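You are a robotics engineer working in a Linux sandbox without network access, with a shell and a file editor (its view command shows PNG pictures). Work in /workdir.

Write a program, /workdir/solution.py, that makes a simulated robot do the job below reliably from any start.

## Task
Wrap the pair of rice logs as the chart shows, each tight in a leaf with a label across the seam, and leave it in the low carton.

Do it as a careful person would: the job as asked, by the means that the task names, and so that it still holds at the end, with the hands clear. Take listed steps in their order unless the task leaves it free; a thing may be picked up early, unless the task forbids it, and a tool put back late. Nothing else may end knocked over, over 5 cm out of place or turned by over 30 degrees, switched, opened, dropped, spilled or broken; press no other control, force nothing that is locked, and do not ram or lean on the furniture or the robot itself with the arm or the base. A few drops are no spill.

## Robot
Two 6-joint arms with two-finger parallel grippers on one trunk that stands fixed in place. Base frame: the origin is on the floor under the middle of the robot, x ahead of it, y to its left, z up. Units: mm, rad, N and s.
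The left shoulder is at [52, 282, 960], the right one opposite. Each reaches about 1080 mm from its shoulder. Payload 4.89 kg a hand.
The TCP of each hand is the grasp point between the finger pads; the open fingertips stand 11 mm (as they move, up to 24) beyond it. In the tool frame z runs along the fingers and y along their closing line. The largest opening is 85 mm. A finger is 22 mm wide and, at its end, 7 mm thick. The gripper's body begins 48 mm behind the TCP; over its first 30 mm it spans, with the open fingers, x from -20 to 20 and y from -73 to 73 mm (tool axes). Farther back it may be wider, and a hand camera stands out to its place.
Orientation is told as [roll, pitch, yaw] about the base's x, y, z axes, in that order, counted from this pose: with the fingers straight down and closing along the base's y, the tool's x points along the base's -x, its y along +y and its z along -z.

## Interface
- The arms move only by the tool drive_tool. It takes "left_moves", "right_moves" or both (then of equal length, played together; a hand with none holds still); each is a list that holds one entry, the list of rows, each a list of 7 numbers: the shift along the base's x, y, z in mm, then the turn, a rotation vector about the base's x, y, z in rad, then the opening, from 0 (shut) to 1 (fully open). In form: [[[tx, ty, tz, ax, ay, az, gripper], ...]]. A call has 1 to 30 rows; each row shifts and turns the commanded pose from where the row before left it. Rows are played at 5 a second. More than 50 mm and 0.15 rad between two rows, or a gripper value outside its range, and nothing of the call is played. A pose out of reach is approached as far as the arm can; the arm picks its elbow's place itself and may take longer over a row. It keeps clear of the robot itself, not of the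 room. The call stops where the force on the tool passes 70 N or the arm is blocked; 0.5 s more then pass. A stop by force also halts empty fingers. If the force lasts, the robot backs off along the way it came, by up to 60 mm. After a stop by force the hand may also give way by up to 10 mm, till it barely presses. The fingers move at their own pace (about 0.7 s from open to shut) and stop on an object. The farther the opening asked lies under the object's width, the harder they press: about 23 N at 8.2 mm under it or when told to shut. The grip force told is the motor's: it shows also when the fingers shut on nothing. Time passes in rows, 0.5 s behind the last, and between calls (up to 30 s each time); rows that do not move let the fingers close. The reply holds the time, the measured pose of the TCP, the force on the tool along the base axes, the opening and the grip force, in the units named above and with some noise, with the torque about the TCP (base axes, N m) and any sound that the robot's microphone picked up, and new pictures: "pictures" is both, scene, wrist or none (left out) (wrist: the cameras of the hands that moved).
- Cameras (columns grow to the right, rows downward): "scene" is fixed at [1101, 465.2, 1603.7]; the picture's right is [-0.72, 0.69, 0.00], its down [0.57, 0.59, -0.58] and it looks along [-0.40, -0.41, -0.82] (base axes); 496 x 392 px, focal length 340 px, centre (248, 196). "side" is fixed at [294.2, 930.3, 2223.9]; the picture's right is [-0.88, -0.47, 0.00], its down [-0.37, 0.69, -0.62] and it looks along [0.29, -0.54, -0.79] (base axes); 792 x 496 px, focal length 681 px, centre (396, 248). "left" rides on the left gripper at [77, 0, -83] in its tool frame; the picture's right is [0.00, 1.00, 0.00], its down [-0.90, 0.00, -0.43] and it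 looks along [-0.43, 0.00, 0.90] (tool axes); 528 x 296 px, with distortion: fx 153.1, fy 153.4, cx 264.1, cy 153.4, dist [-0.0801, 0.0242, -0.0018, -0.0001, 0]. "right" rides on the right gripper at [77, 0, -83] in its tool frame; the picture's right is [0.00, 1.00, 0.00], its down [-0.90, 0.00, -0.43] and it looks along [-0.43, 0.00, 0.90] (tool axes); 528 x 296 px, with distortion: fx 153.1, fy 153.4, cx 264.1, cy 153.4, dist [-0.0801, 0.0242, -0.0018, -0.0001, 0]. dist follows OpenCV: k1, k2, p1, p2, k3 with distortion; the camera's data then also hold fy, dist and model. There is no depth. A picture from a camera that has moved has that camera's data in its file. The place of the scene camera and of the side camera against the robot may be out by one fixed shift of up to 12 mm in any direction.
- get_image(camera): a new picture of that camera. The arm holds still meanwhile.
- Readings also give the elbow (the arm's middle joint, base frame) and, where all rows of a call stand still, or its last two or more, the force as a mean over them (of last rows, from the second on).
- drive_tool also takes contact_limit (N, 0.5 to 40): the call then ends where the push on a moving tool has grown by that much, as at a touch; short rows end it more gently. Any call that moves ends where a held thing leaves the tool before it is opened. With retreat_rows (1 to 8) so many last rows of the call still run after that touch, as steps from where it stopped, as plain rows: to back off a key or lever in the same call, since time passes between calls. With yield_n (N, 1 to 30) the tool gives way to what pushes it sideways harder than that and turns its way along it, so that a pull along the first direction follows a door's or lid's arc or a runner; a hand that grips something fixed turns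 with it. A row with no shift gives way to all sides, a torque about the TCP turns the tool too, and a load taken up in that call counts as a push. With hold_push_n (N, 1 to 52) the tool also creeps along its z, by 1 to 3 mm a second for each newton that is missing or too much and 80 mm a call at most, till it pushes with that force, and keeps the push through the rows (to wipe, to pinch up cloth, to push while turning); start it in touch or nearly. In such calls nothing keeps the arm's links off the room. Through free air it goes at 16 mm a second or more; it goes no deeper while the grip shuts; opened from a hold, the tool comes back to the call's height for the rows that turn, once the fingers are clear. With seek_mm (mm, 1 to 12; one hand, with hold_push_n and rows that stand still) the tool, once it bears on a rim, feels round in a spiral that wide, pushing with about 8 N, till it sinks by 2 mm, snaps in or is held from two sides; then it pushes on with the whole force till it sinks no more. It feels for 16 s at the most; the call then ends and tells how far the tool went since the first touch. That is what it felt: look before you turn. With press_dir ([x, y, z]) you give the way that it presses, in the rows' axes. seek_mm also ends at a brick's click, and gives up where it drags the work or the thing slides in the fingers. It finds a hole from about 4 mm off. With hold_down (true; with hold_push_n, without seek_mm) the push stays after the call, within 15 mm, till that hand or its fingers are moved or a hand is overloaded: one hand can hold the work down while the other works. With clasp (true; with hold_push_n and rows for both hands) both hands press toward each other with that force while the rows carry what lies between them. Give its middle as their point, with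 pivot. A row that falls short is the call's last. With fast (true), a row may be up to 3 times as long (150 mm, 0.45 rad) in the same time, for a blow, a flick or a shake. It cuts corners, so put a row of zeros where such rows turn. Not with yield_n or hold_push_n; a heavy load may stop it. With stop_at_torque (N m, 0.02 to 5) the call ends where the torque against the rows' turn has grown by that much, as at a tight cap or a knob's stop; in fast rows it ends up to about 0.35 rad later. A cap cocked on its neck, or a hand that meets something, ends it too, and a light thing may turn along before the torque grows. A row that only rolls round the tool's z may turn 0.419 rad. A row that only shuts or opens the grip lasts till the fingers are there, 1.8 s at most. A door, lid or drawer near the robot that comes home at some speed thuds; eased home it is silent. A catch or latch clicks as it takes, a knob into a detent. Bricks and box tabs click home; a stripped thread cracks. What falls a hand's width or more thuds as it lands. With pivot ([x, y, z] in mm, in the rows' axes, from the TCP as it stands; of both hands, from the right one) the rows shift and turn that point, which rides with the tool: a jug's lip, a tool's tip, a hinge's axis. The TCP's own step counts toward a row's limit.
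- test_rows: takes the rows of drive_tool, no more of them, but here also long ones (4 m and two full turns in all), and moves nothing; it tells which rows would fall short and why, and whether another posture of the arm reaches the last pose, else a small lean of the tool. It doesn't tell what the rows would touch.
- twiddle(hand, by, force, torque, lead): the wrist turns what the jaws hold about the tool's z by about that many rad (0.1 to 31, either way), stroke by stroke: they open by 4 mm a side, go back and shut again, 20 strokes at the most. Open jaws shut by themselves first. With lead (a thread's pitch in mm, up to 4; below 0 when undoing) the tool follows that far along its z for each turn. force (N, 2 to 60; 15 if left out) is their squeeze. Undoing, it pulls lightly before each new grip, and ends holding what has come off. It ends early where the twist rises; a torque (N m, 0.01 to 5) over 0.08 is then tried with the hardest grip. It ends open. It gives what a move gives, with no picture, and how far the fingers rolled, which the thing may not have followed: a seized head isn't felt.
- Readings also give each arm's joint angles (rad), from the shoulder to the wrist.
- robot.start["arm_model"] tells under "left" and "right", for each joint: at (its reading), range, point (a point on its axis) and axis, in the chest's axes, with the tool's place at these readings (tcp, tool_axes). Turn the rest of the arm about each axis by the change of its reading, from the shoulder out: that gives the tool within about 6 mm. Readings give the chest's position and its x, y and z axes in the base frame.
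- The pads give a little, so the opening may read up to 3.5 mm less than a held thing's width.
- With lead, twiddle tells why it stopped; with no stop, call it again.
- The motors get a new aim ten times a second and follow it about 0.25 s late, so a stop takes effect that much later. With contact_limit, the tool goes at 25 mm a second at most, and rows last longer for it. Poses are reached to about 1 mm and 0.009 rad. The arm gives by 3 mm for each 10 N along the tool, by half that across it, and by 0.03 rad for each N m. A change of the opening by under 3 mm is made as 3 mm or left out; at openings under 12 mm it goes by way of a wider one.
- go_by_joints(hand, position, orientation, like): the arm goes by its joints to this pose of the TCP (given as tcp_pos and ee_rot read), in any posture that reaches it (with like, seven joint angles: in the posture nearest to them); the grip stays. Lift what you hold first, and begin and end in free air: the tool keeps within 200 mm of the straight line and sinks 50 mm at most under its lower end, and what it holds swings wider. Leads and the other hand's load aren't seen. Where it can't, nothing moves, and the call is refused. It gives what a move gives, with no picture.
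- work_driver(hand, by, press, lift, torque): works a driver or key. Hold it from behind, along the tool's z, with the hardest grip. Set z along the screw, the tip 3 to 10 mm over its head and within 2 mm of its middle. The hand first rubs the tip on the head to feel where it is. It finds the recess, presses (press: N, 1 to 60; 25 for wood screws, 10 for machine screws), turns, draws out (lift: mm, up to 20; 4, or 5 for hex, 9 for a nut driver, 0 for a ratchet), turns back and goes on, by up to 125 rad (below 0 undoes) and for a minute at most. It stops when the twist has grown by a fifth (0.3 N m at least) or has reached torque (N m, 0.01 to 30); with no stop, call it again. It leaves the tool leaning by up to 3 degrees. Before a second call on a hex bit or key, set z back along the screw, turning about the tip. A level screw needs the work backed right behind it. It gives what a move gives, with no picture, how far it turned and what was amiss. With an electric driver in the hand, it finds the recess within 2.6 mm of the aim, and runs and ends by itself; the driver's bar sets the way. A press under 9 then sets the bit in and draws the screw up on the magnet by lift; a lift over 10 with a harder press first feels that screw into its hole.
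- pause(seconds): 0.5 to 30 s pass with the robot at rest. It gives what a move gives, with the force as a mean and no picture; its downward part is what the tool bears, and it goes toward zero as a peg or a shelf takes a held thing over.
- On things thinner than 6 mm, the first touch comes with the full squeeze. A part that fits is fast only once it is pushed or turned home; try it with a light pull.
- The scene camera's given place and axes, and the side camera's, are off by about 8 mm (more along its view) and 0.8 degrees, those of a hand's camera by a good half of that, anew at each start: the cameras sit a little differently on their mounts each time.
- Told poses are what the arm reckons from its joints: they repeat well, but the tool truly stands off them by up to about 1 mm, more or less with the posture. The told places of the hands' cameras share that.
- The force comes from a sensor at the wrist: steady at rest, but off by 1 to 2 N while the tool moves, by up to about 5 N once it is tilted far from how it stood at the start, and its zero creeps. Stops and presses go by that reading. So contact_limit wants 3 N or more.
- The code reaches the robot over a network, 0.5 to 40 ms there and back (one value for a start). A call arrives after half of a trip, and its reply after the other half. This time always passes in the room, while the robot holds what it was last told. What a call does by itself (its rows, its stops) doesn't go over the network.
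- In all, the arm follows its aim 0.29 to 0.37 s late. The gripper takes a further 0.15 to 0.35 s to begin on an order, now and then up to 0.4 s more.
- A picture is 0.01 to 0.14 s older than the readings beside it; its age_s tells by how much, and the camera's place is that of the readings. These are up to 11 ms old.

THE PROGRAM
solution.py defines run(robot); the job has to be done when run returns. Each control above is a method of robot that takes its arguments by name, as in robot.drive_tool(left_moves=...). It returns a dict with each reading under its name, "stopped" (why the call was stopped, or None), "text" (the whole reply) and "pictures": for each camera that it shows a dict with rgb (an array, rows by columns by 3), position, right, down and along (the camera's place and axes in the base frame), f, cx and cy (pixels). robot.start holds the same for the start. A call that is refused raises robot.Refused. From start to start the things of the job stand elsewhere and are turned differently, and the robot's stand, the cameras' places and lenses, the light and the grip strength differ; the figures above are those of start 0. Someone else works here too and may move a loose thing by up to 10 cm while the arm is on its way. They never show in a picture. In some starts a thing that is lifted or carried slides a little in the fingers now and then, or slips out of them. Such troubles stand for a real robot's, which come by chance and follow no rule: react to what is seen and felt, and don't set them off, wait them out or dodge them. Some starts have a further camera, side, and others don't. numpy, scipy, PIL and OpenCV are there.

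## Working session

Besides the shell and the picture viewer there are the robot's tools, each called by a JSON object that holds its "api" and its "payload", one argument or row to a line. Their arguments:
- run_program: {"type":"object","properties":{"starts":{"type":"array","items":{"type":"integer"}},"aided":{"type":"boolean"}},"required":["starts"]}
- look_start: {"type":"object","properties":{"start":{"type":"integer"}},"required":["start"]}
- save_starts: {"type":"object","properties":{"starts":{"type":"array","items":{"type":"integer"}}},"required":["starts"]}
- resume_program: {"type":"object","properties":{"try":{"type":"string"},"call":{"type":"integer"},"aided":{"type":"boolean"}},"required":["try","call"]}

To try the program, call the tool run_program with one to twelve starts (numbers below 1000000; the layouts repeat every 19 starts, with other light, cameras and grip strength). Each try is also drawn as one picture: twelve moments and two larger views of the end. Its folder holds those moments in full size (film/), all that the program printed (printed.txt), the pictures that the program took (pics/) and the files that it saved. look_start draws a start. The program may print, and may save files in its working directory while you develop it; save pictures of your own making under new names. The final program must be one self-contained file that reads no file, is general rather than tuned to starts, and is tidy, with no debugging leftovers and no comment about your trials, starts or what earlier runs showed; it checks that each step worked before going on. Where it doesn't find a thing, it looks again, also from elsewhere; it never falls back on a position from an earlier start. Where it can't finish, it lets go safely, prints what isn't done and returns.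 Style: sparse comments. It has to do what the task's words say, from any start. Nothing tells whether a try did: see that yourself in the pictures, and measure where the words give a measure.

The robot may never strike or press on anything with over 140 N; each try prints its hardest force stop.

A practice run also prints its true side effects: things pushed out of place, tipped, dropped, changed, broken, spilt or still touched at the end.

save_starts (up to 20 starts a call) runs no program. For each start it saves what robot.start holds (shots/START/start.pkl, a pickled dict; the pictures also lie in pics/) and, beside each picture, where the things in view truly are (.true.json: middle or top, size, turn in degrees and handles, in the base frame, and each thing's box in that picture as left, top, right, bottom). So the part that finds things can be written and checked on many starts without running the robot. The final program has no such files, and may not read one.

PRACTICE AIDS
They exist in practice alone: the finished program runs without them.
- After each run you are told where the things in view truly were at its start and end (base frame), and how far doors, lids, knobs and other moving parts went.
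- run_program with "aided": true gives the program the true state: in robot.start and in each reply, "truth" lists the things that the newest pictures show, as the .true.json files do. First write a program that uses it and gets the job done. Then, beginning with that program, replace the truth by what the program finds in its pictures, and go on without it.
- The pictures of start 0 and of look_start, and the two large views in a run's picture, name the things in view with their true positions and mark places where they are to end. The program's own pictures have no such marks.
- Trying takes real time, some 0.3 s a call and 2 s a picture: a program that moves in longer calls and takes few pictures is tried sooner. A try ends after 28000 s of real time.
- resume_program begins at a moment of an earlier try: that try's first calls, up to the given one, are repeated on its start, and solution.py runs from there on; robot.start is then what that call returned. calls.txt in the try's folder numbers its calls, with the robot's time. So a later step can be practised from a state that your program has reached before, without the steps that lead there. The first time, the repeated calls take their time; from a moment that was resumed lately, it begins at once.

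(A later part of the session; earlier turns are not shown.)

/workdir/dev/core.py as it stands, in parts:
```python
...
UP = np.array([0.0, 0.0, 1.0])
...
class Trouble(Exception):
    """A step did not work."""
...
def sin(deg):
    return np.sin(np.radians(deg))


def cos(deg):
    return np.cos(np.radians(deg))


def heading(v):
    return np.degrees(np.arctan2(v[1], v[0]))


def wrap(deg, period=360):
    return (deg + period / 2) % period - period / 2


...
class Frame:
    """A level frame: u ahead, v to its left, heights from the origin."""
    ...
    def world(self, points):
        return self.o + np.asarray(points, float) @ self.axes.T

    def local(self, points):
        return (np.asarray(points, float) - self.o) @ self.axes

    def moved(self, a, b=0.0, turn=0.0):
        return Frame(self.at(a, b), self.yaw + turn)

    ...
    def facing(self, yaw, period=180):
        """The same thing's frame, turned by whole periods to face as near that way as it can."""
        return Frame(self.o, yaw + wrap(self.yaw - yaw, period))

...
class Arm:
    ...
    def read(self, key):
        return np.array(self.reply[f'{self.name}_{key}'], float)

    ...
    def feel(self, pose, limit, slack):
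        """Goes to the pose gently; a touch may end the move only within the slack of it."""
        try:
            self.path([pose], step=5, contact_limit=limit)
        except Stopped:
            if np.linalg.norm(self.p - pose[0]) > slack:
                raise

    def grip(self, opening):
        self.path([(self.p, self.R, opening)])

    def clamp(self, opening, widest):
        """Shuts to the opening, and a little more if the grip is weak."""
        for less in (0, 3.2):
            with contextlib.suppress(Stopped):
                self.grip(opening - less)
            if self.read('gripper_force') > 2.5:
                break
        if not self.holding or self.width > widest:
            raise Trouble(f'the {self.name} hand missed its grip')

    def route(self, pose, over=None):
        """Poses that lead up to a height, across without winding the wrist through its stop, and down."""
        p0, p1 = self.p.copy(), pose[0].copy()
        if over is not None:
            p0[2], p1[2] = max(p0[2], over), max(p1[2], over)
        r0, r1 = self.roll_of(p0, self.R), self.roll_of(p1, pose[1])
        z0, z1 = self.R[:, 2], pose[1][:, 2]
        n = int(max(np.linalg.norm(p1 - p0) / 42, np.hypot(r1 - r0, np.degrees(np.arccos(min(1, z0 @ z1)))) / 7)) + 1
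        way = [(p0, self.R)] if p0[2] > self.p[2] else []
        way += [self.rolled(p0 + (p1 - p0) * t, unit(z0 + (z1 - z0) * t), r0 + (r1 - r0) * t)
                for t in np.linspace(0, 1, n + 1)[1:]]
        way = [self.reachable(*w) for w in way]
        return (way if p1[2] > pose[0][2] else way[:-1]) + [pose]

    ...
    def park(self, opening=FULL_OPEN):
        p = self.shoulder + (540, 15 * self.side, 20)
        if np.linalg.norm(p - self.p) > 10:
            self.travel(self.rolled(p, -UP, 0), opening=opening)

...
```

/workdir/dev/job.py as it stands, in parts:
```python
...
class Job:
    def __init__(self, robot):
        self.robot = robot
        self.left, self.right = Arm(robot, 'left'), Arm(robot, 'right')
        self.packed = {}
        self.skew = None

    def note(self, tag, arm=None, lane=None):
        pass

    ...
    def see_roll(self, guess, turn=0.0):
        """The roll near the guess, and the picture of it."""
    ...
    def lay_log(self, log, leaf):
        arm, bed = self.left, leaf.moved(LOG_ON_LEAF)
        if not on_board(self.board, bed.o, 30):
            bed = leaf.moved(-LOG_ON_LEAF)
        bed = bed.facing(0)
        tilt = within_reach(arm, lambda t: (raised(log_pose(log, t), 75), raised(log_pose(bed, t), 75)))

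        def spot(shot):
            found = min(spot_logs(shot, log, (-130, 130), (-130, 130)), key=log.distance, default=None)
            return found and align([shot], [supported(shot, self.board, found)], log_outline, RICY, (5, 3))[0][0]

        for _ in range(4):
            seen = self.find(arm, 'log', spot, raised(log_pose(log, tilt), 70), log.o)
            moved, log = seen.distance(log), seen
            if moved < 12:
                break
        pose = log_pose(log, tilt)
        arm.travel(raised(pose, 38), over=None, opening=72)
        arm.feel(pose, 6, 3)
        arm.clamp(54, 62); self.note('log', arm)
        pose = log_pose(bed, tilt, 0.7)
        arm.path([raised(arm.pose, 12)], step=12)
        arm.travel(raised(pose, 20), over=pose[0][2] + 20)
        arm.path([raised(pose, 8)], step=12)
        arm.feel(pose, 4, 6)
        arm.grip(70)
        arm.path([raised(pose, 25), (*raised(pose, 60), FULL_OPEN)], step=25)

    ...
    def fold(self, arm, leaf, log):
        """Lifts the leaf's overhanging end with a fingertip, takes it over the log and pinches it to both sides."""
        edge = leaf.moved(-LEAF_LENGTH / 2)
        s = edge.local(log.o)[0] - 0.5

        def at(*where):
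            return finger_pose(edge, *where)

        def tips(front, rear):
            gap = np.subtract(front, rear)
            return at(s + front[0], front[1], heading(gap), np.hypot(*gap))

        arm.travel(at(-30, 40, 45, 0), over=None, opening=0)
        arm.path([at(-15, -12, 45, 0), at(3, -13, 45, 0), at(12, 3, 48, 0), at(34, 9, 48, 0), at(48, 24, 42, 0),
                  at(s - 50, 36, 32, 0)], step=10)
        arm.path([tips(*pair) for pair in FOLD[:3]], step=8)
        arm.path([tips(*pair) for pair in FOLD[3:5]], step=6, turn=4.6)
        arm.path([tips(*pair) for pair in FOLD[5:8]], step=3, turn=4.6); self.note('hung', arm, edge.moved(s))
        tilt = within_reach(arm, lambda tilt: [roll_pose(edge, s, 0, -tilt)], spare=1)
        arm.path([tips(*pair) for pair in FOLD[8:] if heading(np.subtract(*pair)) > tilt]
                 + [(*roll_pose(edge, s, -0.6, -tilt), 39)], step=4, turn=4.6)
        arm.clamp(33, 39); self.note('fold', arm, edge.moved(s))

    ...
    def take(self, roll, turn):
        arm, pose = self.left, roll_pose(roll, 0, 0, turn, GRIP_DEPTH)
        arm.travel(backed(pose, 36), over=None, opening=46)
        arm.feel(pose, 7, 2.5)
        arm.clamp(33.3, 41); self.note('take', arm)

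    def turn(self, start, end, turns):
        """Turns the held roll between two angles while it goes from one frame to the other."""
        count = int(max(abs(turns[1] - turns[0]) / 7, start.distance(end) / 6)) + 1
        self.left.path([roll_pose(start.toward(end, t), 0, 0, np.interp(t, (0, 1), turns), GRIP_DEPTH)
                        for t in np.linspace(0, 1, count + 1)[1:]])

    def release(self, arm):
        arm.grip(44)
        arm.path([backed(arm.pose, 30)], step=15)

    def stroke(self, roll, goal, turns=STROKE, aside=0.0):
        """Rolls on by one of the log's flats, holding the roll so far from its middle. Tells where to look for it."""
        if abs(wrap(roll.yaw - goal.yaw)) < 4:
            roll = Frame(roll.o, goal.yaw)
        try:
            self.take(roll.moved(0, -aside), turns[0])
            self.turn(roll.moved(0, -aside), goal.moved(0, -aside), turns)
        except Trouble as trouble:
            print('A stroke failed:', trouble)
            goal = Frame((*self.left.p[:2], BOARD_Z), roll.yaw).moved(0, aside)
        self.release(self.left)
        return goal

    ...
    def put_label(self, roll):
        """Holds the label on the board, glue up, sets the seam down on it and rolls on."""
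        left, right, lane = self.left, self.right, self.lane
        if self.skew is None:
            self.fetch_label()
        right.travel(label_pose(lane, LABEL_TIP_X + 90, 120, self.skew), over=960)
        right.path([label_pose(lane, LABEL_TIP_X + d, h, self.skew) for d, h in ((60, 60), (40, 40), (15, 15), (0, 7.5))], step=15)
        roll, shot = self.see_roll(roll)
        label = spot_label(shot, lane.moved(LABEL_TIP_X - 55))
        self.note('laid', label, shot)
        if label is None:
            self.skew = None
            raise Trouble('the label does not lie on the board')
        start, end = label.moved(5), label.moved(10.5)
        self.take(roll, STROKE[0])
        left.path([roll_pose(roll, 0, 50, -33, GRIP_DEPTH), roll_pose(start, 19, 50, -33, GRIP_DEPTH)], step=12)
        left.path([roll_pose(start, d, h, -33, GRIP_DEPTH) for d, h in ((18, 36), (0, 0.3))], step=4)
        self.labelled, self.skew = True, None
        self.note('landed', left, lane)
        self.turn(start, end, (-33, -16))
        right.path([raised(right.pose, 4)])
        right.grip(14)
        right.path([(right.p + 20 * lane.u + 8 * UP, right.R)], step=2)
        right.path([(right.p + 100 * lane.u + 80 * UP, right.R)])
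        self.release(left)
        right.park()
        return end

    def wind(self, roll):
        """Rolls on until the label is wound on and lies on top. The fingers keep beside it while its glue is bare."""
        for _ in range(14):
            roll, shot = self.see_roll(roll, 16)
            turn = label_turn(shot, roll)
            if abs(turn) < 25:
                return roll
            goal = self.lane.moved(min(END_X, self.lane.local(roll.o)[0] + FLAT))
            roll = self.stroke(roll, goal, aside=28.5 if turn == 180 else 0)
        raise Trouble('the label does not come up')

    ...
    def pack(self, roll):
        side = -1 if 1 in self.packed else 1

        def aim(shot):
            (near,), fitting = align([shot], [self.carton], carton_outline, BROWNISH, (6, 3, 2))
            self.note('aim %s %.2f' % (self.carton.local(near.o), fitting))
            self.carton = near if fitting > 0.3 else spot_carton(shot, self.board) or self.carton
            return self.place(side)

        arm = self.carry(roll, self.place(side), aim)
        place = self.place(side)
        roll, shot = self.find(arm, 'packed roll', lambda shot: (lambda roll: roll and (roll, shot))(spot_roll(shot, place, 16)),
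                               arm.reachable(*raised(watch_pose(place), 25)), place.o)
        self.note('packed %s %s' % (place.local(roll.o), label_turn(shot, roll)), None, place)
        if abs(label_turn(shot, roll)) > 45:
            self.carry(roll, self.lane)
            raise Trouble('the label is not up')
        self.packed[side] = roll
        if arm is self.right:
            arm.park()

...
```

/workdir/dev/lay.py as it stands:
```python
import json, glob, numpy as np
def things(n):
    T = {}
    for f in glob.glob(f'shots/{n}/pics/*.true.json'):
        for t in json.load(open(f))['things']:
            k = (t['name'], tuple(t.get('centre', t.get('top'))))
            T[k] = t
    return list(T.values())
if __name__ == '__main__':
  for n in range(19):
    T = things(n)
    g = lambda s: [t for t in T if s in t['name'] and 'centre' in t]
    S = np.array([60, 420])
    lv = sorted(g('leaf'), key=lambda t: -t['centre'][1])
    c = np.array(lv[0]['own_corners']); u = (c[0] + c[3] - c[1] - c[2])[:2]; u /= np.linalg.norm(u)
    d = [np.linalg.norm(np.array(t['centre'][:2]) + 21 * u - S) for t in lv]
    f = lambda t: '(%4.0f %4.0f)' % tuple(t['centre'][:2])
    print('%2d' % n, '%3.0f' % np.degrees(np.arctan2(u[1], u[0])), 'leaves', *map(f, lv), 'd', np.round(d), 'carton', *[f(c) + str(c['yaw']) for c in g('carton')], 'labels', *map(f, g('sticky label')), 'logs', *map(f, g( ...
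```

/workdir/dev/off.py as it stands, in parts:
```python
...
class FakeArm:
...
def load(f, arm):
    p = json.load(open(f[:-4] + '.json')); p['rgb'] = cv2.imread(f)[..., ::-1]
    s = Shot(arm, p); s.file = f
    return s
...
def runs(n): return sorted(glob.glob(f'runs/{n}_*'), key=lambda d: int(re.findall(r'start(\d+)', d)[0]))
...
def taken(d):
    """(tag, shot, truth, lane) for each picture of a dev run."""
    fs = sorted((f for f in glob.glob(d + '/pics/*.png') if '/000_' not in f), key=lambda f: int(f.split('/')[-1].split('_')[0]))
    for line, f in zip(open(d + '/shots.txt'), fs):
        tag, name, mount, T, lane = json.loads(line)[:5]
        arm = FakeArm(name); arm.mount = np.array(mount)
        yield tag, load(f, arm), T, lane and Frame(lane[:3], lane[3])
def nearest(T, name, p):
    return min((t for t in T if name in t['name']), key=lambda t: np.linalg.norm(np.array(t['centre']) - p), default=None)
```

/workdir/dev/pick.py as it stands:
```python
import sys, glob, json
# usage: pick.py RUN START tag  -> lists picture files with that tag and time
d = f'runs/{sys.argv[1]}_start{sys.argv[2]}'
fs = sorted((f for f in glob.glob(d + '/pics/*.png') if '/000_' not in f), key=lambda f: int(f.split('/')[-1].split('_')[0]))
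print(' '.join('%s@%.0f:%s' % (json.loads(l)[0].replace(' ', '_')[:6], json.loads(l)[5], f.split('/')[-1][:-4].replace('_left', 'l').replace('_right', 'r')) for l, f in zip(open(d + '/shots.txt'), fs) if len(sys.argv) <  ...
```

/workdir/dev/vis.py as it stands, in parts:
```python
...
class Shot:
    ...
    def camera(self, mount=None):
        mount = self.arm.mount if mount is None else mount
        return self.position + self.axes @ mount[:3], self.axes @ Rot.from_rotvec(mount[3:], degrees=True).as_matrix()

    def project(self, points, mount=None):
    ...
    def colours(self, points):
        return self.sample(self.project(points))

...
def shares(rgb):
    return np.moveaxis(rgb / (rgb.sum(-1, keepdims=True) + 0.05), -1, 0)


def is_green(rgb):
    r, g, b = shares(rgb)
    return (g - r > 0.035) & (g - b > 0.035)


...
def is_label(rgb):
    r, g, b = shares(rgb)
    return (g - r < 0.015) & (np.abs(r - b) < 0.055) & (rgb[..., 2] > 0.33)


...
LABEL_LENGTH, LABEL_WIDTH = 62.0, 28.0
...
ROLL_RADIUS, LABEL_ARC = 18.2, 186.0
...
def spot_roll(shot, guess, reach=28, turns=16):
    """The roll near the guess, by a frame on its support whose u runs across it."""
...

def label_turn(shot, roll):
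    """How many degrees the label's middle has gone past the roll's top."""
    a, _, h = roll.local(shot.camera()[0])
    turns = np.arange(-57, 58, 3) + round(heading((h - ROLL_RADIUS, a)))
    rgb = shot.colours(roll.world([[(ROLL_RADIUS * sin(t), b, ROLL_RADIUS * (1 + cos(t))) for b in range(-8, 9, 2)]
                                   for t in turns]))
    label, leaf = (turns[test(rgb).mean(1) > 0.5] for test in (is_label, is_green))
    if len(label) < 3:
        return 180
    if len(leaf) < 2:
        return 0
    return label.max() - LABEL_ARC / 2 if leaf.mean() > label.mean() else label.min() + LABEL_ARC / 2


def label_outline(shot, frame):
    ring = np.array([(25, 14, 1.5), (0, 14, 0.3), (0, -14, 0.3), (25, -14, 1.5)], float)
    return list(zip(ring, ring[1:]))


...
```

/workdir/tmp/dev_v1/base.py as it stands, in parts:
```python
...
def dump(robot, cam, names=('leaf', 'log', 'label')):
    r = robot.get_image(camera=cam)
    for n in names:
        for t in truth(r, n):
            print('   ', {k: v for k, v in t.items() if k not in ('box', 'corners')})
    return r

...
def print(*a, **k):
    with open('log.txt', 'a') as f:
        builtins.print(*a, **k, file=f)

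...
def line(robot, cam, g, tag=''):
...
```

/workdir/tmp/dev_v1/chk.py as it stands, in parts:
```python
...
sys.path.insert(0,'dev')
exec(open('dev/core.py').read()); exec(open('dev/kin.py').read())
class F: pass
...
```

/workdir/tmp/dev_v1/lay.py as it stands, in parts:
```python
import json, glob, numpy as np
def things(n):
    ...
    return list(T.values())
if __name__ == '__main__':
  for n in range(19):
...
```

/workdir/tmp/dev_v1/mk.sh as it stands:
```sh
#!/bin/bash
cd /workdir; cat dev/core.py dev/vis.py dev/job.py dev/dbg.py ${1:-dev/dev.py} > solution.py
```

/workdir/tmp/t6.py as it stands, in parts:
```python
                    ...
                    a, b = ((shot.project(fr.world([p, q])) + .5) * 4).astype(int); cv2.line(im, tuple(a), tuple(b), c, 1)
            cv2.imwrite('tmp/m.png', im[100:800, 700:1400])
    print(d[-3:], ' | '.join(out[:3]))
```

```bash
cd /workdir; cat dev/off.py; sed -i 's/arm.clamp(54, 62)/arm.clamp(52.8, 62)/' dev/job.py
```

```text
import sys, json, glob, pickle, re
sys.path.insert(0, 'dev')
from lay import things
for f in ('core', 'vis'): exec(open(f'dev/{f}.py').read())
class FakeArm:
    def __init__(s, name): s.name = name; s.mount = np.zeros(6)
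def load(f, arm):
    p = json.load(open(f[:-4] + '.json')); p['rgb'] = cv2.imread(f)[..., ::-1]
    s = Shot(arm, p); s.file = f
    return s
def shots_of(d):
    arms = {n: FakeArm(n) for n in ('left', 'right')}
    tags = [l.split()[1] for l in open(glob.glob(d + '/**/log.txt', recursive=True)[0]) if l.startswith('shot')]
    fs = sorted((f for f in glob.glob(d + '/pics/*.png') if '/000_' not in f), key=lambda f: int(f.split('/')[-1].split('_')[0]))
    out = {}
    for t, f in zip(tags, fs):
        n = f[:-4].split('_')[-1]
        out.setdefault((n, t), []).append(load(f, arms[n]))
    return arms, out
def true_of(d, name):
    n = int(re.findall(r'start(\d+)', d)[0]) % 19
    return [t for t in things(n) if name in t['name'] and 'centre' in t]
def runs(n): return sorted(glob.glob(f'runs/{n}_*'), key=lambda d: int(re.findall(r'start(\d+)', d)[0]))
np.set_printoptions(precision=1, suppress=True, linewidth=200)
def calibrated(d):
    arms, S = shots_of(d)
    lv = spot_leaves(S['left', 'survey'][0])
    for n in arms:
        if (n, 'cal') in S: align(S[n, 'cal'] + S[n, 'survey'][:1], lv, leaf_outline, LEAFY, (12, 6, 3, 2), True)
    return arms, S
def true_holder(d):
    k = np.array([t['own_corners'] for t in true_of(d, 'sticky label')])
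    top = k[:, :2].mean((0, 1)); foot = k[:, 2:].mean((0, 1))
    across = k[1].mean(0) - k[0].mean(0)
    across *= np.sign(across[0])
    return Frame((*top[:2], 0), heading(across) + 90), top, foot
def taken(d):
    """(tag, shot, truth, lane) for each picture of a dev run."""
    fs = sorted((f for f in glob.glob(d + '/pics/*.png') if '/000_' not in f), key=lambda f: int(f.split('/')[-1].split('_')[0]))
    for line, f in zip(open(d + '/shots.txt'), fs):
        tag, name, mount, T, lane = json.loads(line)[:5]
        arm = FakeArm(name); arm.mount = np.array(mount)
        yield tag, load(f, arm), T, lane and Frame(lane[:3], lane[3])
def nearest(T, name, p):
    return min((t for t in T if name in t['name']), key=lambda t: np.linalg.norm(np.array(t['centre']) - p), default=None)
```

```bash
cd /workdir; cat > dev/turns.py <<'E'
import sys
exec(open('dev/off.py').read())
def cases(runs_):
    for run in runs_:
        for d in runs(run):
            for tag, shot, T, lane in taken(d):
                if tag not in ('roll', 'packed roll') or lane is None: continue
                eye = shot.camera()[0]
                log = nearest(T, 'log', eye - (0, 0, 130)) if tag == 'roll' else None
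                if tag != 'roll':
                    aim = shot.camera(); c = [t for t in T if 'log' in t['name']]
                    log = min(c, key=lambda t: abs(shot.project(np.array(t['centre']))[0] - 290), default=None)
                if log is None: continue
                c = np.array(log['centre']); lab = nearest(T, 'sticky label', c)
                if lab is None or np.linalg.norm(np.array(lab['centre']) - c) > 25: continue
                f = Frame(c - 17.5 * UP, log['turn_deg'] if 'turn_deg' in log else lane.yaw).facing(lane.yaw if tag == 'roll' else -90)
                k = f.local(lab['own_corners']) - (0, 0, 17.5)
                if np.hypot(k[:, 0], k[:, 2]).max() > 26: continue
                ang = lambda p: np.degrees(np.arctan2(p[0], p[2]))
                a, b = ang(k[:2].mean(0)), ang(k[2:].mean(0))
                m = f.local(lab['centre']) - (0, 0, 17.5)
                mid = wrap(a + wrap(b - a) / 2)
                if abs(wrap(mid - ang(m))) > 90: mid = wrap(mid + 180)
                roll = spot_roll(shot, f)
                if roll: yield d[5:].replace('_start', ':'), tag, shot, roll, mid, abs(wrap(a - mid))
if __name__ == '__main__':
    C = list(cases(sys.argv[1:]))
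    pickle.dump([(n, t, s.file, s.arm.mount, r.o, r.yaw, m, h) for n, t, s, r, m, h in C], open('tmp/turns.pkl', 'wb'))
    print(len(C), 'half arc', np.percentile([c[5] for c in C], [5, 50, 95]))
    for n, t, s, r, m, h in C:
        e = label_turn(s, r)
        if abs(e - m) > 15 and abs(m) < 90: print(n, t, s.file[-13:], 'true %.0f est %.0f' % (m, e))
E
python3 -c "
import json
print(json.loads(open('/workdir/runs/034_start319/shots.txt').readlines()[30])[3][2])"; python3 dev/turns.py 032 034
```

```text
{'name': 'sticky rice log', 'centre': [764.0, -90.0, 815.0], 'size': [33.0, 58.0, 33.0], 'yaw': -103.0, 'tilt': 89, 'foot_top_z': [798.0, 832.0]}
176 half arc [87.9 90.7 94.2]
032:304 roll /160_left.png true -43 est 0
032:306 roll /163_left.png true -44 est 0
032:307 packed roll /183_left.png true -16 est 0
032:307 roll /307_left.png true -19 est 0
032:307 packed roll /320_left.png true -20 est 0
032:308 roll /370_left.png true -18 est 0
032:308 roll 373_right.png true -18 est 0
032:309 roll /319_left.png true -48 est 0
032:309 roll 365_right.png true -65 est 0
032:309 roll 412_right.png true -64 est 0
032:311 roll /174_left.png true -19 est 0
032:311 roll 177_right.png true -19 est 0
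032:311 packed roll 191_right.png true -20 est 0
032:311 roll /324_left.png true -30 est 0
032:311 roll /333_left.png true 20 est 0
032:311 roll 336_right.png true 20 est 0
032:311 packed roll 349_right.png true 25 est 0
032:313 roll /168_left.png true -18 est 0
032:313 packed roll /181_left.png true -19 est 0
032:313 roll /297_left.png true -48 est 0
034:315 packed roll 177_right.png true -20 est 0
034:315 roll /301_left.png true -18 est 0
034:315 roll 304_right.png true -18 est 0
034:315 packed roll 317_right.png true -20 est 0
034:317 roll /170_left.png true -25 est 0
034:317 roll 173_right.png true -25 est 0
034:317 roll /325_left.png true -25 est 0
034:317 roll 328_right.png true -25 est 0
034:319 roll /164_left.png true -52 est 0
034:319 packed roll /178_left.png true -52 est 0
034:319 roll /294_left.png true -49 est 0
034:319 packed roll /307_left.png true -45 est 0
034:321 roll /180_left.png true -16 est 0
034:321 roll 184_right.png true -16 est 0
034:321 packed roll 197_right.png true -17 est 0
034:321 roll /313_left.png true -40 est 0
034:321 roll 316_right.png true -40 est 0
034:321 packed roll 330_right.png true -42 est 0
034:322 roll /310_left.png true -20 est 0
034:322 roll 313_right.png true -20 est 0
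034:322 packed roll 326_right.png true -24 est 0
```

```bash
cd /workdir; cat > tmp/strip.py <<'E'
exec(open('dev/off.py').read())
C = pickle.load(open('tmp/turns.pkl', 'rb'))
sel = [c for c in C if -70 < c[6] < -25][:24]
ims = []
for n, t, f, mount, o, yaw, m, h in sel:
    arm = FakeArm('x'); arm.mount = mount; shot = load(f, arm); roll = Frame(o, yaw)
    a, _, hh = roll.local(shot.camera()[0]); v = heading((hh - ROLL_RADIUS, a))
    turns = np.arange(-90, 91, 2) + v
    rgb = shot.colours(roll.world([[(ROLL_RADIUS * sin(t), b, ROLL_RADIUS * (1 + cos(t))) for t in turns] for b in range(-35, 36)]))
    im = cv2.resize(np.clip(np.nan_to_num(rgb) ** 0.7 * 255, 0, 255).astype(np.uint8)[..., ::-1], None, fx=2.7, fy=2.7)
    x = int((m + h - v + 90) / 2 * 2.7); cv2.line(im, (x, 0), (x, 25), (0, 0, 255), 2)
    cv2.putText(im, '%s v%.0f m%.0f e%.0f' % (n, v, m, label_turn(shot, roll)), (2, 185), 0, 0.45, (0, 255, 255), 1)
    ims.append(cv2.copyMakeBorder(im, 0, 3, 0, 3, 0))
while len(ims) % 6: ims.append(ims[0] * 0)
cv2.imwrite('tmp/m.png', np.vstack([np.hstack(ims[i:i + 6]) for i in range(0, len(ims), 6)]))
print(sorted(round(c[6]) for c in C))
E
python3 tmp/strip.py
```

```text
[-141, -140, -140, -138, -137, -125, -122, -121, -121, -121, -121, -120, -119, -119, -116, -114, -113, -113, -113, -112, -112, -111, -111, -111, -109, -109, -109, -108, -106, -106, -106, -105, -105, -104, -103, -103, -103, -101, -99, -97, -97, -97, -90, -86, -67, -67, -67, -67, -66, -65, -65, -64, -64, -64, -63, -63, -62, -62, -61, -59, -59, -59, -58, -57, -56, -55, -54, -54, -53, -52, -52, -52, -52, -50, -49, -48, -48, -48, -47, -45, -44, -43, -42, -40, -40, -30, -25, -25, -25, -25, -24, -20, -20, -20, -20, -20, -20, -19, -19, -19, -19, -18, -18, -18, -18, -18, -17, -16, -16, -16, -14, -14, -14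, -14, -14, -14, -14, -14, -14, -12, -11, -11, -11, -11, -11, -10, -9, -9, -9, -8, -8, -8, -8, -6, -6, -4, -4, -3, -3, -3, -3, -3, -3, -3, -3, -3, -3, -3, -3, -3, -3, -3, -3, -3, -1, -1, -1, 1, 1, 4, 4, 4, 5, 5, 6, 6, 7, 7, 9, 10, 10, 10, 11, 20, 20, 25]
```

View /workdir/tmp/m.png

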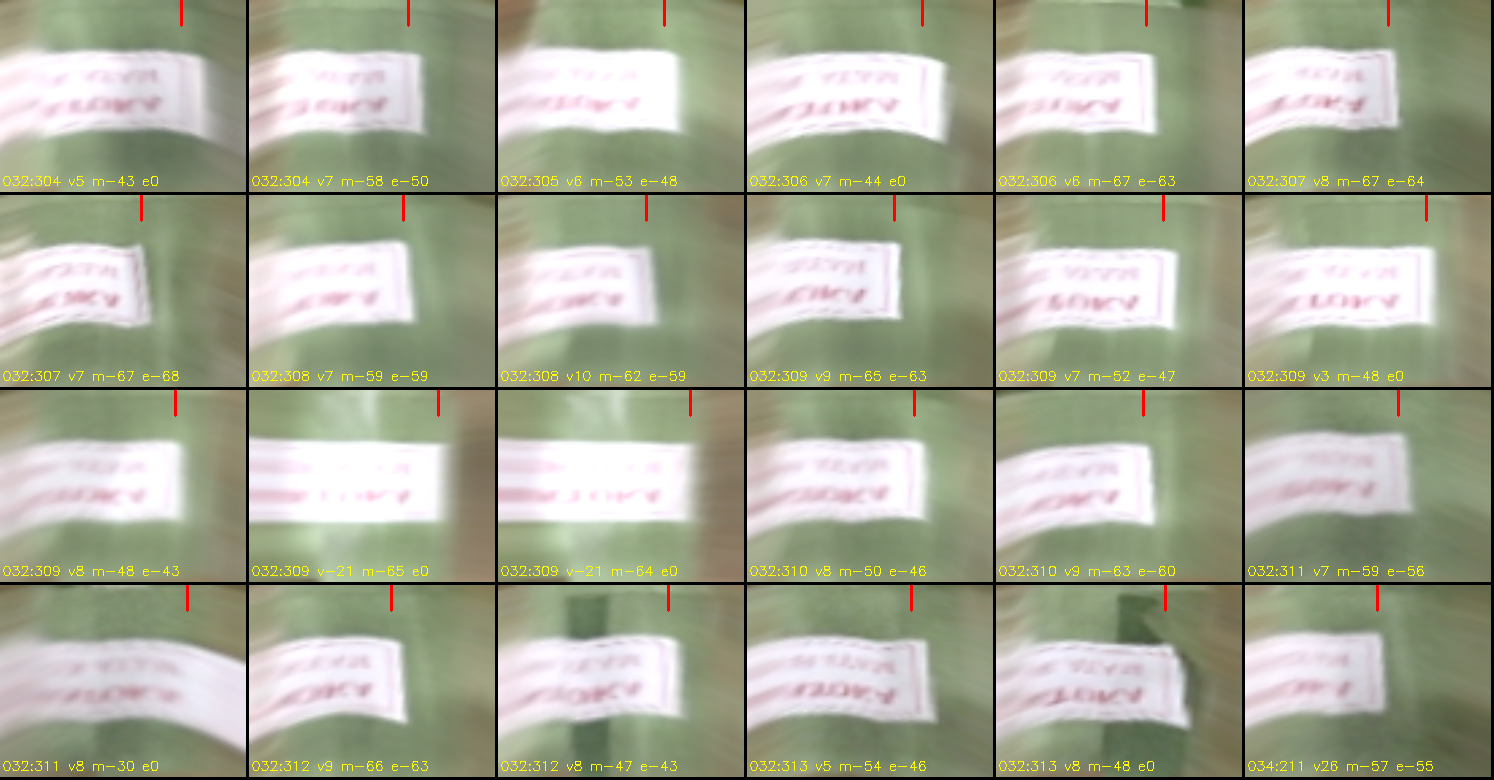

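```bash
cd /workdir; sed -i 's/sel = \[c for c in C if -70 < c\[6\] < -25\]\[:24\]/sel = [c for c in C if -125 < c[6] < -22 and (c[0] in ("034:319", "034:321", "034:317"))][:18]/' tmp/strip.py; python3 tmp/strip.py >/dev/null
```

```text
(no output)
```

View /workdir/tmp/m.png

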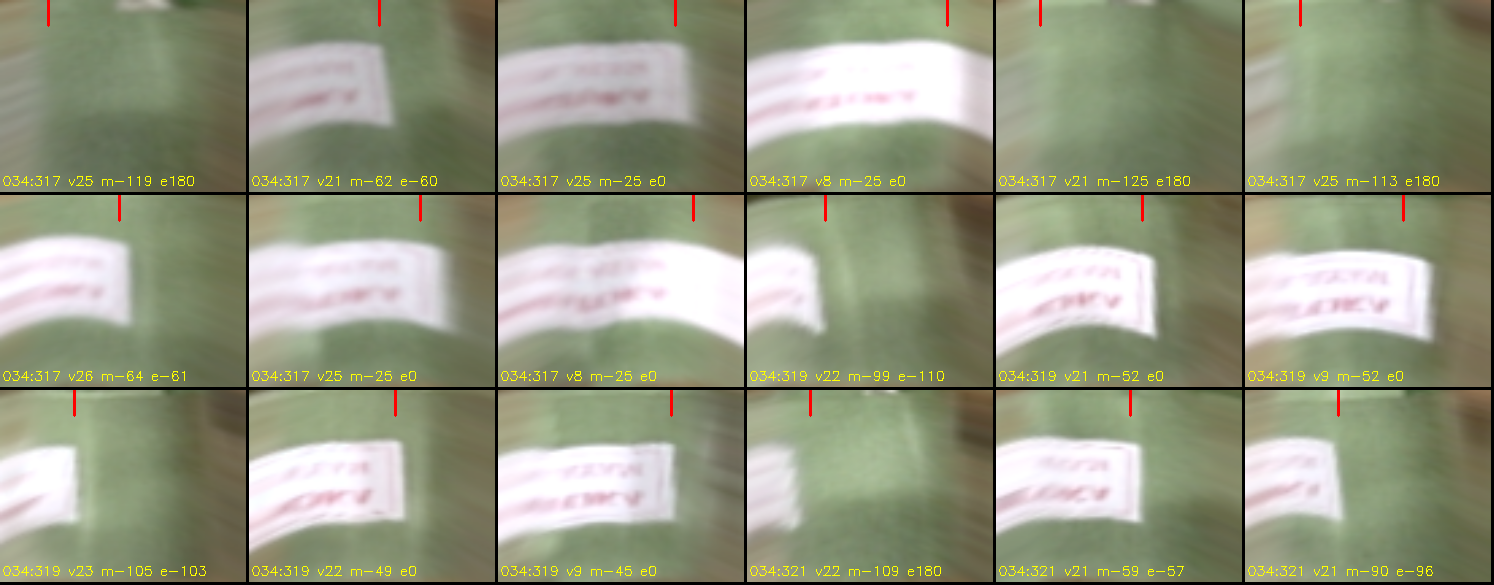

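```bash
cd /workdir; cat > tmp/q.py <<'E'
exec(open('dev/off.py').read())
C = pickle.load(open('tmp/turns.pkl', 'rb'))
n, t, f, mount, o, yaw, m, h = [c for c in C if c[0] == '034:319' and -55 < c[6] < -45][0]
arm = FakeArm('x'); arm.mount = mount; shot = load(f, arm); roll = Frame(o, yaw)
a, _, h = roll.local(shot.camera()[0])
turns = np.arange(-57, 58, 3) + round(heading((h - ROLL_RADIUS, a)))
rgb = shot.colours(roll.world([[(ROLL_RADIUS * sin(t), b, ROLL_RADIUS * (1 + cos(t))) for b in range(-8, 9, 2)] for t in turns]))
np.set_printoptions(precision=3)
for t, c in list(zip(turns, rgb))[18::2]: print(t, c.mean(0), shares(c.mean(0)), is_label(c).mean(), is_green(c).mean())
E
python3 tmp/q.py
```

```text
18 [0.977 0.89  0.957] [0.34  0.31  0.333] 1.0 0.0
24 [1.036 0.996 1.061] [0.33  0.317 0.337] 1.0 0.0
30 [1.038 1.014 1.074] [0.327 0.319 0.338] 1.0 0.0
36 [0.94  0.878 0.939] [0.335 0.313 0.334] 1.0 0.0
42 [1.007 0.986 1.025] [0.328 0.321 0.334] 1.0 0.0
48 [0.529 0.544 0.494] [0.327 0.337 0.305] 1.0 0.0
54 [0.349 0.386 0.272] [0.33  0.365 0.257] 0.0 0.4444444444444444
60 [0.37  0.409 0.283] [0.333 0.368 0.255] 0.0 0.4444444444444444
66 [0.355 0.381 0.258] [0.34  0.365 0.247] 0.0 0.0
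72 [0.332 0.345 0.228] [0.347 0.362 0.239] 0.0 0.0
78 [0.329 0.332 0.219] [0.354 0.357 0.236] 0.0 0.0
```

```bash
cd /workdir; cat > dev/moved.py <<'E'
import json, glob, sys, numpy as np
for d in sorted(sum((glob.glob(f'/workdir/runs/{r}_*') for r in sys.argv[1:]), [])):
    try: S = [json.loads(l) for l in open(d + '/shots.txt')]
    except Exception: continue
    first, out = {}, {}
    for s in S:
        for t in s[3]:
            n = t['name']
            if any(k in n for k in ('board', 'tray', 'carton', 'holder', 'chart')):
                first.setdefault(n, np.array(t['centre']))
                if np.linalg.norm(first[n] - t['centre']) > 6: out.setdefault(n, (s[5], (t['centre'] - first[n]).tolist()))
    beds = [l.strip() for f in glob.glob(d + '/log.txt') + [d + '/printed.txt'] for l in open(f) if l.startswith(('bed [', 'dragged'))]
    nlog = sum(s[0] == 'log' for s in S)
    if out or len(beds) > 2 or nlog > 4: print(d[-12:], out, len(beds), 'log looks', nlog, [b[:22] for b in beds][:5])
E
python3 dev/moved.py '02?' '03[24]'
```

```text
022_start210 {} 0 log looks 31 []
022_start224 {} 2 log looks 9 ['bed [27.7  5. ] 0.9', 'bed [28.2  2.6] 2.7']
023_start210 {} 7 log looks 8 ['bed [28.3  1.5] 0.0', 'dragged t116 Fz0 w44.8', 'dragged t137 Fz1 w44.5', 'bed [22.5  2.9] 0.2', 'dragged t147 Fz0 w44.5']
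023_start211 {} 1 log looks 7 ['bed [27.5  3.8] 0.6']
023_start224 {} 1 log looks 7 ['bed [25.6  1.8] 1.1']
023_start228 {} 16 log looks 10 ['bed [27.4  0.6] 0.2', 'dragged t118 Fz0 w44.4', 'bed [28.  19.3] -10.4', 'dragged t129 Fz0 w44.4', 'bed [29.5 28. ] -3.6']
032_start305 {} 2 log looks 9 ['bed [29.1  2.4] 0.4', 'bed [29.9  0.8] 0.4']
032_start308 {} 2 log looks 12 ['bed [27.1  1.9] -0.0', 'bed [26.9  4. ] 1.3']
032_start309 {} 2 log looks 5 ['bed [27.4  2.6] 2.1', 'bed [28.2  2.7] 1.3']
034_start211 {} 2 log looks 5 ['bed [27.9  2.5] 1.5', 'bed [26.5  2. ] 1.1']
034_start314 {} 2 log looks 10 ['bed [27.4 -0.6] 1.0', 'bed [28.6  2.9] 0.2']
034_start320 {} 2 log looks 6 ['bed [27.6  3.6] 0.4', 'bed [28.1  2.3] 0.7']
```

```bash
cd /workdir; cat > tmp/q.py <<'E'
import json, glob, numpy as np
for d in sorted(glob.glob('/workdir/runs/03[24]_*')):
    S = [json.loads(l) for l in open(d + '/shots.txt')]
    prev = None; out = []
    for s in S:
        logs = sorted([t['centre'] for t in s[3] if 'log' in t['name'] and t['centre'][1] > 330 and t['centre'][2] < 770])
        if s[0] == 'log' and logs:
            if prev and not all(min(np.linalg.norm(np.subtract(l, p)) for p in prev) < 6 for l in logs): out.append((s[5], prev, logs))
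            prev = logs
    if out: print(d[-3:], out)
E
python3 tmp/q.py; grep -h "Try" runs/034_start320/log.txt; python3 - <<'E'
import json
for l in open('/workdir/runs/034_start320/trace.txt'):
    r=json.loads(l)
    if r[9] and r[2]<90: print(r)
E
```

```text
Trying again: stopped in row 5 (left hand): the force on the tool changed by as much as was asked; the commanded pose now lies on the row's line, as far along as the tool got
['left', ['feel', 'lay_log', 'make_bed'], 53.6, [843.8, 283.4, 769.0], [0.1, -0.3, 22.8], [-0.1, 0.2, -0.1], [-0.8, -0.1, 0.2], 72.3, 0.1, "stopped in row 5 (left hand): the force on the tool changed by as much as was asked; the commanded pose now lies on the row's line, as far along as the tool got"]
```

```bash
cd /workdir; sed -i 's/\[1\] > 330/[1] > 200/' tmp/q.py; python3 tmp/q.py; python3 - <<'E'
import json
for l in open('/workdir/runs/034_start320/shots.txt'):
    s=json.loads(l)
    if 40<s[5]<80: print(s[0], s[5], [(t['centre'],t.get('yaw')) for t in s[3] if 'log' in t['name']])
for l in open('/workdir/runs/034_start320/trace.txt'):
    r=json.loads(l)
    if 44<r[2]<75 and r[0]=='left': print(r[1][:2],r[2:5],r[6:9])
E
python3 dev/pick.py 034 320 40 80
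```

```text
320 [(59.6, [[844.0, 282.0, 760.0], [914.0, 285.0, 760.0]], [[833.0, 317.0, 760.0], [914.0, 285.0, 760.0]])]
next label 40.8 [([844.0, 282.0, 760.0], 3.0), ([914.0, 285.0, 760.0], 3.0)]
next label 42.7 [([844.0, 282.0, 760.0], 3.0), ([914.0, 285.0, 760.0], 3.0)]
log 48.1 [([844.0, 282.0, 760.0], 3.0), ([914.0, 285.0, 760.0], 3.0)]
log 50.5 [([844.0, 282.0, 760.0], 3.0), ([914.0, 285.0, 760.0], 3.0)]
log 59.6 [([833.0, 317.0, 760.0], 3.0), ([914.0, 285.0, 760.0], 3.0)]
log 62.3 [([833.0, 317.0, 760.0], 3.0), ([914.0, 285.0, 760.0], 3.0)]
leaf with its log 76.0 [([843.0, 72.0, 782.0], 7.0), ([914.0, 285.0, 760.0], 3.0)]
['travel', 'find'] [48.1, [815.6, 118.0, 1035.0], [-0.1, -0.8, 0.3]] [[-0.7, 0.4, -0.4], 85.1, 0.2]
['travel', 'find'] [50.5, [843.7, 282.5, 839.0], [-0.4, 1.2, 0.7]] [[-0.6, -0.2, 0.1], 85.1, 0.0]
['travel', 'lay_log'] [52.0, [843.8, 283.4, 807.0], [-0.1, -0.0, -0.6]] [[-0.2, 0.3, 0.2], 72.3, 0.0]
['feel', 'lay_log'] [53.6, [843.8, 283.4, 769.0], [0.1, -0.3, 22.8]] [[-0.8, -0.1, 0.2], 72.3, 0.1]
['grip', 'let_go'] [55.6, [843.9, 283.1, 791.8], [-0.1, 0.0, 0.4]] [[-0.6, -0.1, 0.1], 82.5, 0.0]
['let_go', 'make_roll'] [56.6, [844.0, 283.2, 821.8], [-0.3, -0.3, 0.3]] [[-0.5, 0.4, -0.4], 82.5, 0.1]
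['let_go', 'make_roll'] [57.6, [844.0, 283.2, 871.8], [0.0, -0.1, 0.2]] [[-0.2, -0.1, -0.4], 82.5, 0.1]
['travel', 'find'] [59.6, [815.6, 118.0, 1035.0], [-0.3, -0.0, 0.1]] [[-0.1, 0.4, -0.1], 85.1, 0.1]
['travel', 'find'] [62.3, [831.3, 319.9, 839.0], [0.1, 0.6, 0.5]] [[-0.3, 0.1, 0.2], 85.1, 0.0]
['travel', 'lay_log'] [63.8, [831.7, 319.0, 807.0], [0.1, -0.5, -0.2]] [[-0.7, 0.6, 0.2], 72.3, 0.1]
['feel', 'lay_log'] [66.0, [831.7, 319.0, 769.0], [0.6, 0.3, -0.4]] [[-0.4, 0.4, 0.7], 72.3, 0.1]
['grip', 'clamp'] [67.2, [831.7, 319.0, 769.0], [0.5, 0.7, 1.4]] [[-0.9, 0.5, 2.6], 56.4, 4.6]
['lay_log', 'make_bed'] [68.0, [831.7, 319.0, 781.0], [0.6, 0.7, 0.4]] [[-0.5, 0.2, -0.4], 56.1, 3.9]
['travel', 'lay_log'] [70.1, [842.2, 70.6, 810.7], [-0.1, -0.5, 0.4]] [[-0.5, 0.3, -0.3], 56.1, 4.7]
['lay_log', 'make_bed'] [71.1, [842.2, 70.6, 798.7], [0.3, 1.4, 0.0]] [[-0.3, -0.2, 0.1], 56.1, 4.4]
['feel', 'lay_log'] [72.1, [842.2, 70.6, 790.7], [0.6, 1.5, 1.2]] [[-0.2, 0.7, 1.6], 56.4, 4.1]
['grip', 'lay_log'] [73.3, [842.2, 70.6, 790.7], [0.4, 1.1, -0.1]] [[-0.2, 0.3, 0.3], 70.0, 0.0]
['lay_log', 'make_bed'] [74.6, [842.2, 70.6, 850.7], [0.3, 1.5, -0.2]] [[-0.2, 0.5, -0.5], 84.8, 0.1]
next_l@41:031r next_l@43:034r log@48:038l log@50:041l log@60:050l log@62:053l leaf_w@76:066l
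```

```bash
cd /workdir; python3 - <<'E'
def sub(f, a, b):
    s = open(f).read(); assert s.count(a) == 1, (f, a, s.count(a)); open(f, 'w').write(s.replace(a, b))
s = open('dev/vis.py').read()
i, j = s.index('def label_turn'), s.index('def label_outline')
s = s[:i] + '''def label_turn(shot, roll):
    """How many degrees the label's middle has gone past the roll's top; 180 if no label shows."""
    a, _, h = roll.local(shot.camera()[0])
    turns = np.arange(-57, 58, 3) + round(heading((h - ROLL_RADIUS, a)))
    ring = [[(ROLL_RADIUS * sin(t), b, ROLL_RADIUS * (1 + cos(t))) for b in (-27, -23, 23, 27, *range(-8, 9, 2))] for t in turns]
    blue = shot.colours(roll.world(ring))[..., 2]
    pale = np.median(blue[:, 4:], 1) > 1.6 * np.median(blue[:, :4], 1)
    label, leaf = turns[pale], turns[~pale]
    if len(label) < 3:
        return 180
    if len(leaf) < 3:
        return 0
    return label.max() - LABEL_ARC / 2 if leaf.mean() > label.mean() else label.min() + LABEL_ARC / 2


''' + s[j:]
open('dev/vis.py', 'w').write(s)
E
cat > tmp/q.py <<'E'
exec(open('dev/off.py').read())
C = pickle.load(open('tmp/turns.pkl', 'rb'))
out = []
for n, t, f, mount, o, yaw, m, h in C:
    arm = FakeArm('x'); arm.mount = mount; shot = load(f, arm); roll = Frame(o, yaw)
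    a, _, hh = roll.local(shot.camera()[0])
    out.append((round(m), int(label_turn(shot, roll)), round(heading((hh - ROLL_RADIUS, a))), n))
print(' '.join('%d:%d%s' % (m, e, '' if v > 15 else "'") for m, e, v, n in sorted(out)))
bad = []
for run in ('032', '034'):
    for d in runs(run):
        for tag, shot, T, lane in taken(d):
            if tag != 'roll' or any(shot.file == c[2] for c in C): continue
            log = nearest(T, 'log', lane.o)
            if not log or np.linalg.norm(log['centre'] - lane.o) > 70: continue
            roll = spot_roll(shot, Frame(np.array(log['centre']) - 17.5 * UP, lane.yaw))
            if roll: bad.append(int(label_turn(shot, roll)))
print(len(bad), [b for b in bad if b != 180])
E
python3 tmp/q.py
```

```text
-141:180 -140:180' -140:180 -138:180 -137:180' -125:180 -122:-121' -121:-121' -121:180 -121:180 -121:180 -120:-119' -119:-117' -119:180 -116:180 -114:-109' -113:-117' -113:-110 -113:180 -112:-108' -112:-106' -111:-111' -111:-111 -111:-109' -109:-118 -109:180 -109:180 -108:-106' -106:-107 -106:-104' -106:-103' -105:-106 -105:-104' -104:-102' -103:-106' -103:-105 -103:-102' -101:-106' -99:-110 -97:-103 -97:-101' -97:-94' -90:-93 -86:-88' -67:-68' -67:-64' -67:-64 -67:-60' -66:-60' -65:-63' -65:0' -64:-63 -64:-61 -64:0' -63:-60' -63:-60 -62:-59' -62:-57 -61:-60 -59:-56' -59:-56' -59:-54 -58:-50' -57:-55 -56:-49 -55:-56 -54:-51 -54:-43' -53:-39' -52:-45 -52:-44' -52:-44 -52:-36' -50:-43' -49:-47 -48:-40' -48:-37' -48:0' -47:-40' -45:-45' -44:0' -43:0' -42:-39' -40:-31 -40:0' -30:0' -25:0' -25:0' -25:0 -25:0 -24:0' -20:0' -20:0' -20:0' -20:0' -20:0' -20:0 -19:0' -19:0' -19:0' -19:0' -18:0' -18:0' -18:0' -18:0' -18:0 -17:0' -16:0' -16:0' -16:0 -14:0' -14:0' -14:0' -14:0' -14:0' -14:0' -14:0' -14:0' -14:0 -12:0' -11:0' -11:0' -11:0'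 -11:0' -11:0 -10:0' -9:0' -9:0' -9:0 -8:0' -8:0' -8:0' -8:0 -6:0' -6:0 -4:0' -4:0' -3:0' -3:0' -3:0' -3:0' -3:0' -3:0' -3:0' -3:0' -3:0' -3:0' -3:0' -3:0' -3:0' -3:0' -3:0' -3:0' -3:0' -1:0' -1:0 -1:0 1:0' 1:0' 4:0' 4:0' 4:0' 5:0' 5:0 6:0' 6:0' 7:0' 7:0' 9:0' 10:0' 10:0' 10:0' 11:0' 20:0' 20:0' 25:0'
277 [-90]
```

```bash
cd /workdir; sed -i 's/if roll: bad.append(int(label_turn(shot, roll)))/if roll and label_turn(shot, roll) != 180: print(shot.file, nearest(T, "sticky label", lane.o)["own_corners"], log["centre"])/' tmp/q.py; python3 tmp/q.py | tail -2 | cut -c1-300
python3 - <<'E'
def sub(f, a, b):
    s = open(f).read(); assert s.count(a) == 1, (f, a, s.count(a)); open(f, 'w').write(s.replace(a, b))
s = open('dev/core.py').read()
i, j = s.index('    def clamp'), s.index('    def route')
open('dev/core.py', 'w').write(s[:i] + '''    def clamp(self, *openings):
        """Shuts to one opening after the other until something a little wider is held."""
        for opening in openings:
            with contextlib.suppress(Stopped):
                self.grip(opening)
            if self.holding and 0.9 < self.width - opening < 8:
                return
            self.grip(opening + 10)
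        raise Trouble(f'the {self.name} hand missed its grip')

''' + s[j:])
J = 'dev/job.py'
sub(J, "arm.clamp(52.8, 62)", "arm.clamp(52.8, 49.8)")
sub(J, "arm.clamp(33, 39)", "arm.clamp(33, 31)")
sub(J, """        arm.feel(pose, 7, 2.5)
        arm.clamp(33.3, 41)""", """        arm.feel(pose, 7, 2.5)
        arm.clamp(33.3)""")
sub(J, "arm.clamp(33.3, 41)", "arm.clamp(33.3, 31.5)")
sub(J, """            print('A stroke failed:', trouble)
""", """            print('A stroke failed:', trouble)
            self.aside = max(self.aside - 3.5, 18)
""")
sub(J, "start, end = label.moved(5), label.moved(10.5)", "start, flat, end = (label.moved(a) for a in (5, 7.3, 10.5))")
sub(J, "self.turn(start, end, (-33, -16))", "self.turn(start, flat, (-33, -26))")
sub(J, """        self.release(left)
        right.park()""", """        self.turn(flat, end, (-26, -16))
        self.release(left)
        right.park()""")
sub(J, """        for _ in range(14):
            roll, shot = self.see_roll(roll, 16)""", """        self.aside = LABEL_WIDTH / 2 + 14.5
        for _ in range(12):
            roll, shot = self.see_roll(roll, 16)""")
sub(J, "aside=28.5 if turn == 180 else 0", "aside=self.aside if abs(turn) > 135 else 0")
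sub(J, """        self.skew = None

    def note""", """        self.skew = None
        self.aside = 0.0

    def note""")
E
```

```text
runs/032_start311/pics/309_left.png [[797.0, 113.0, 765.0], [770.0, 120.0, 765.0], [768.0, 118.0, 807.0], [795.0, 110.0, 808.0]] [785.0, 114.0, 782.0]
0 []
```

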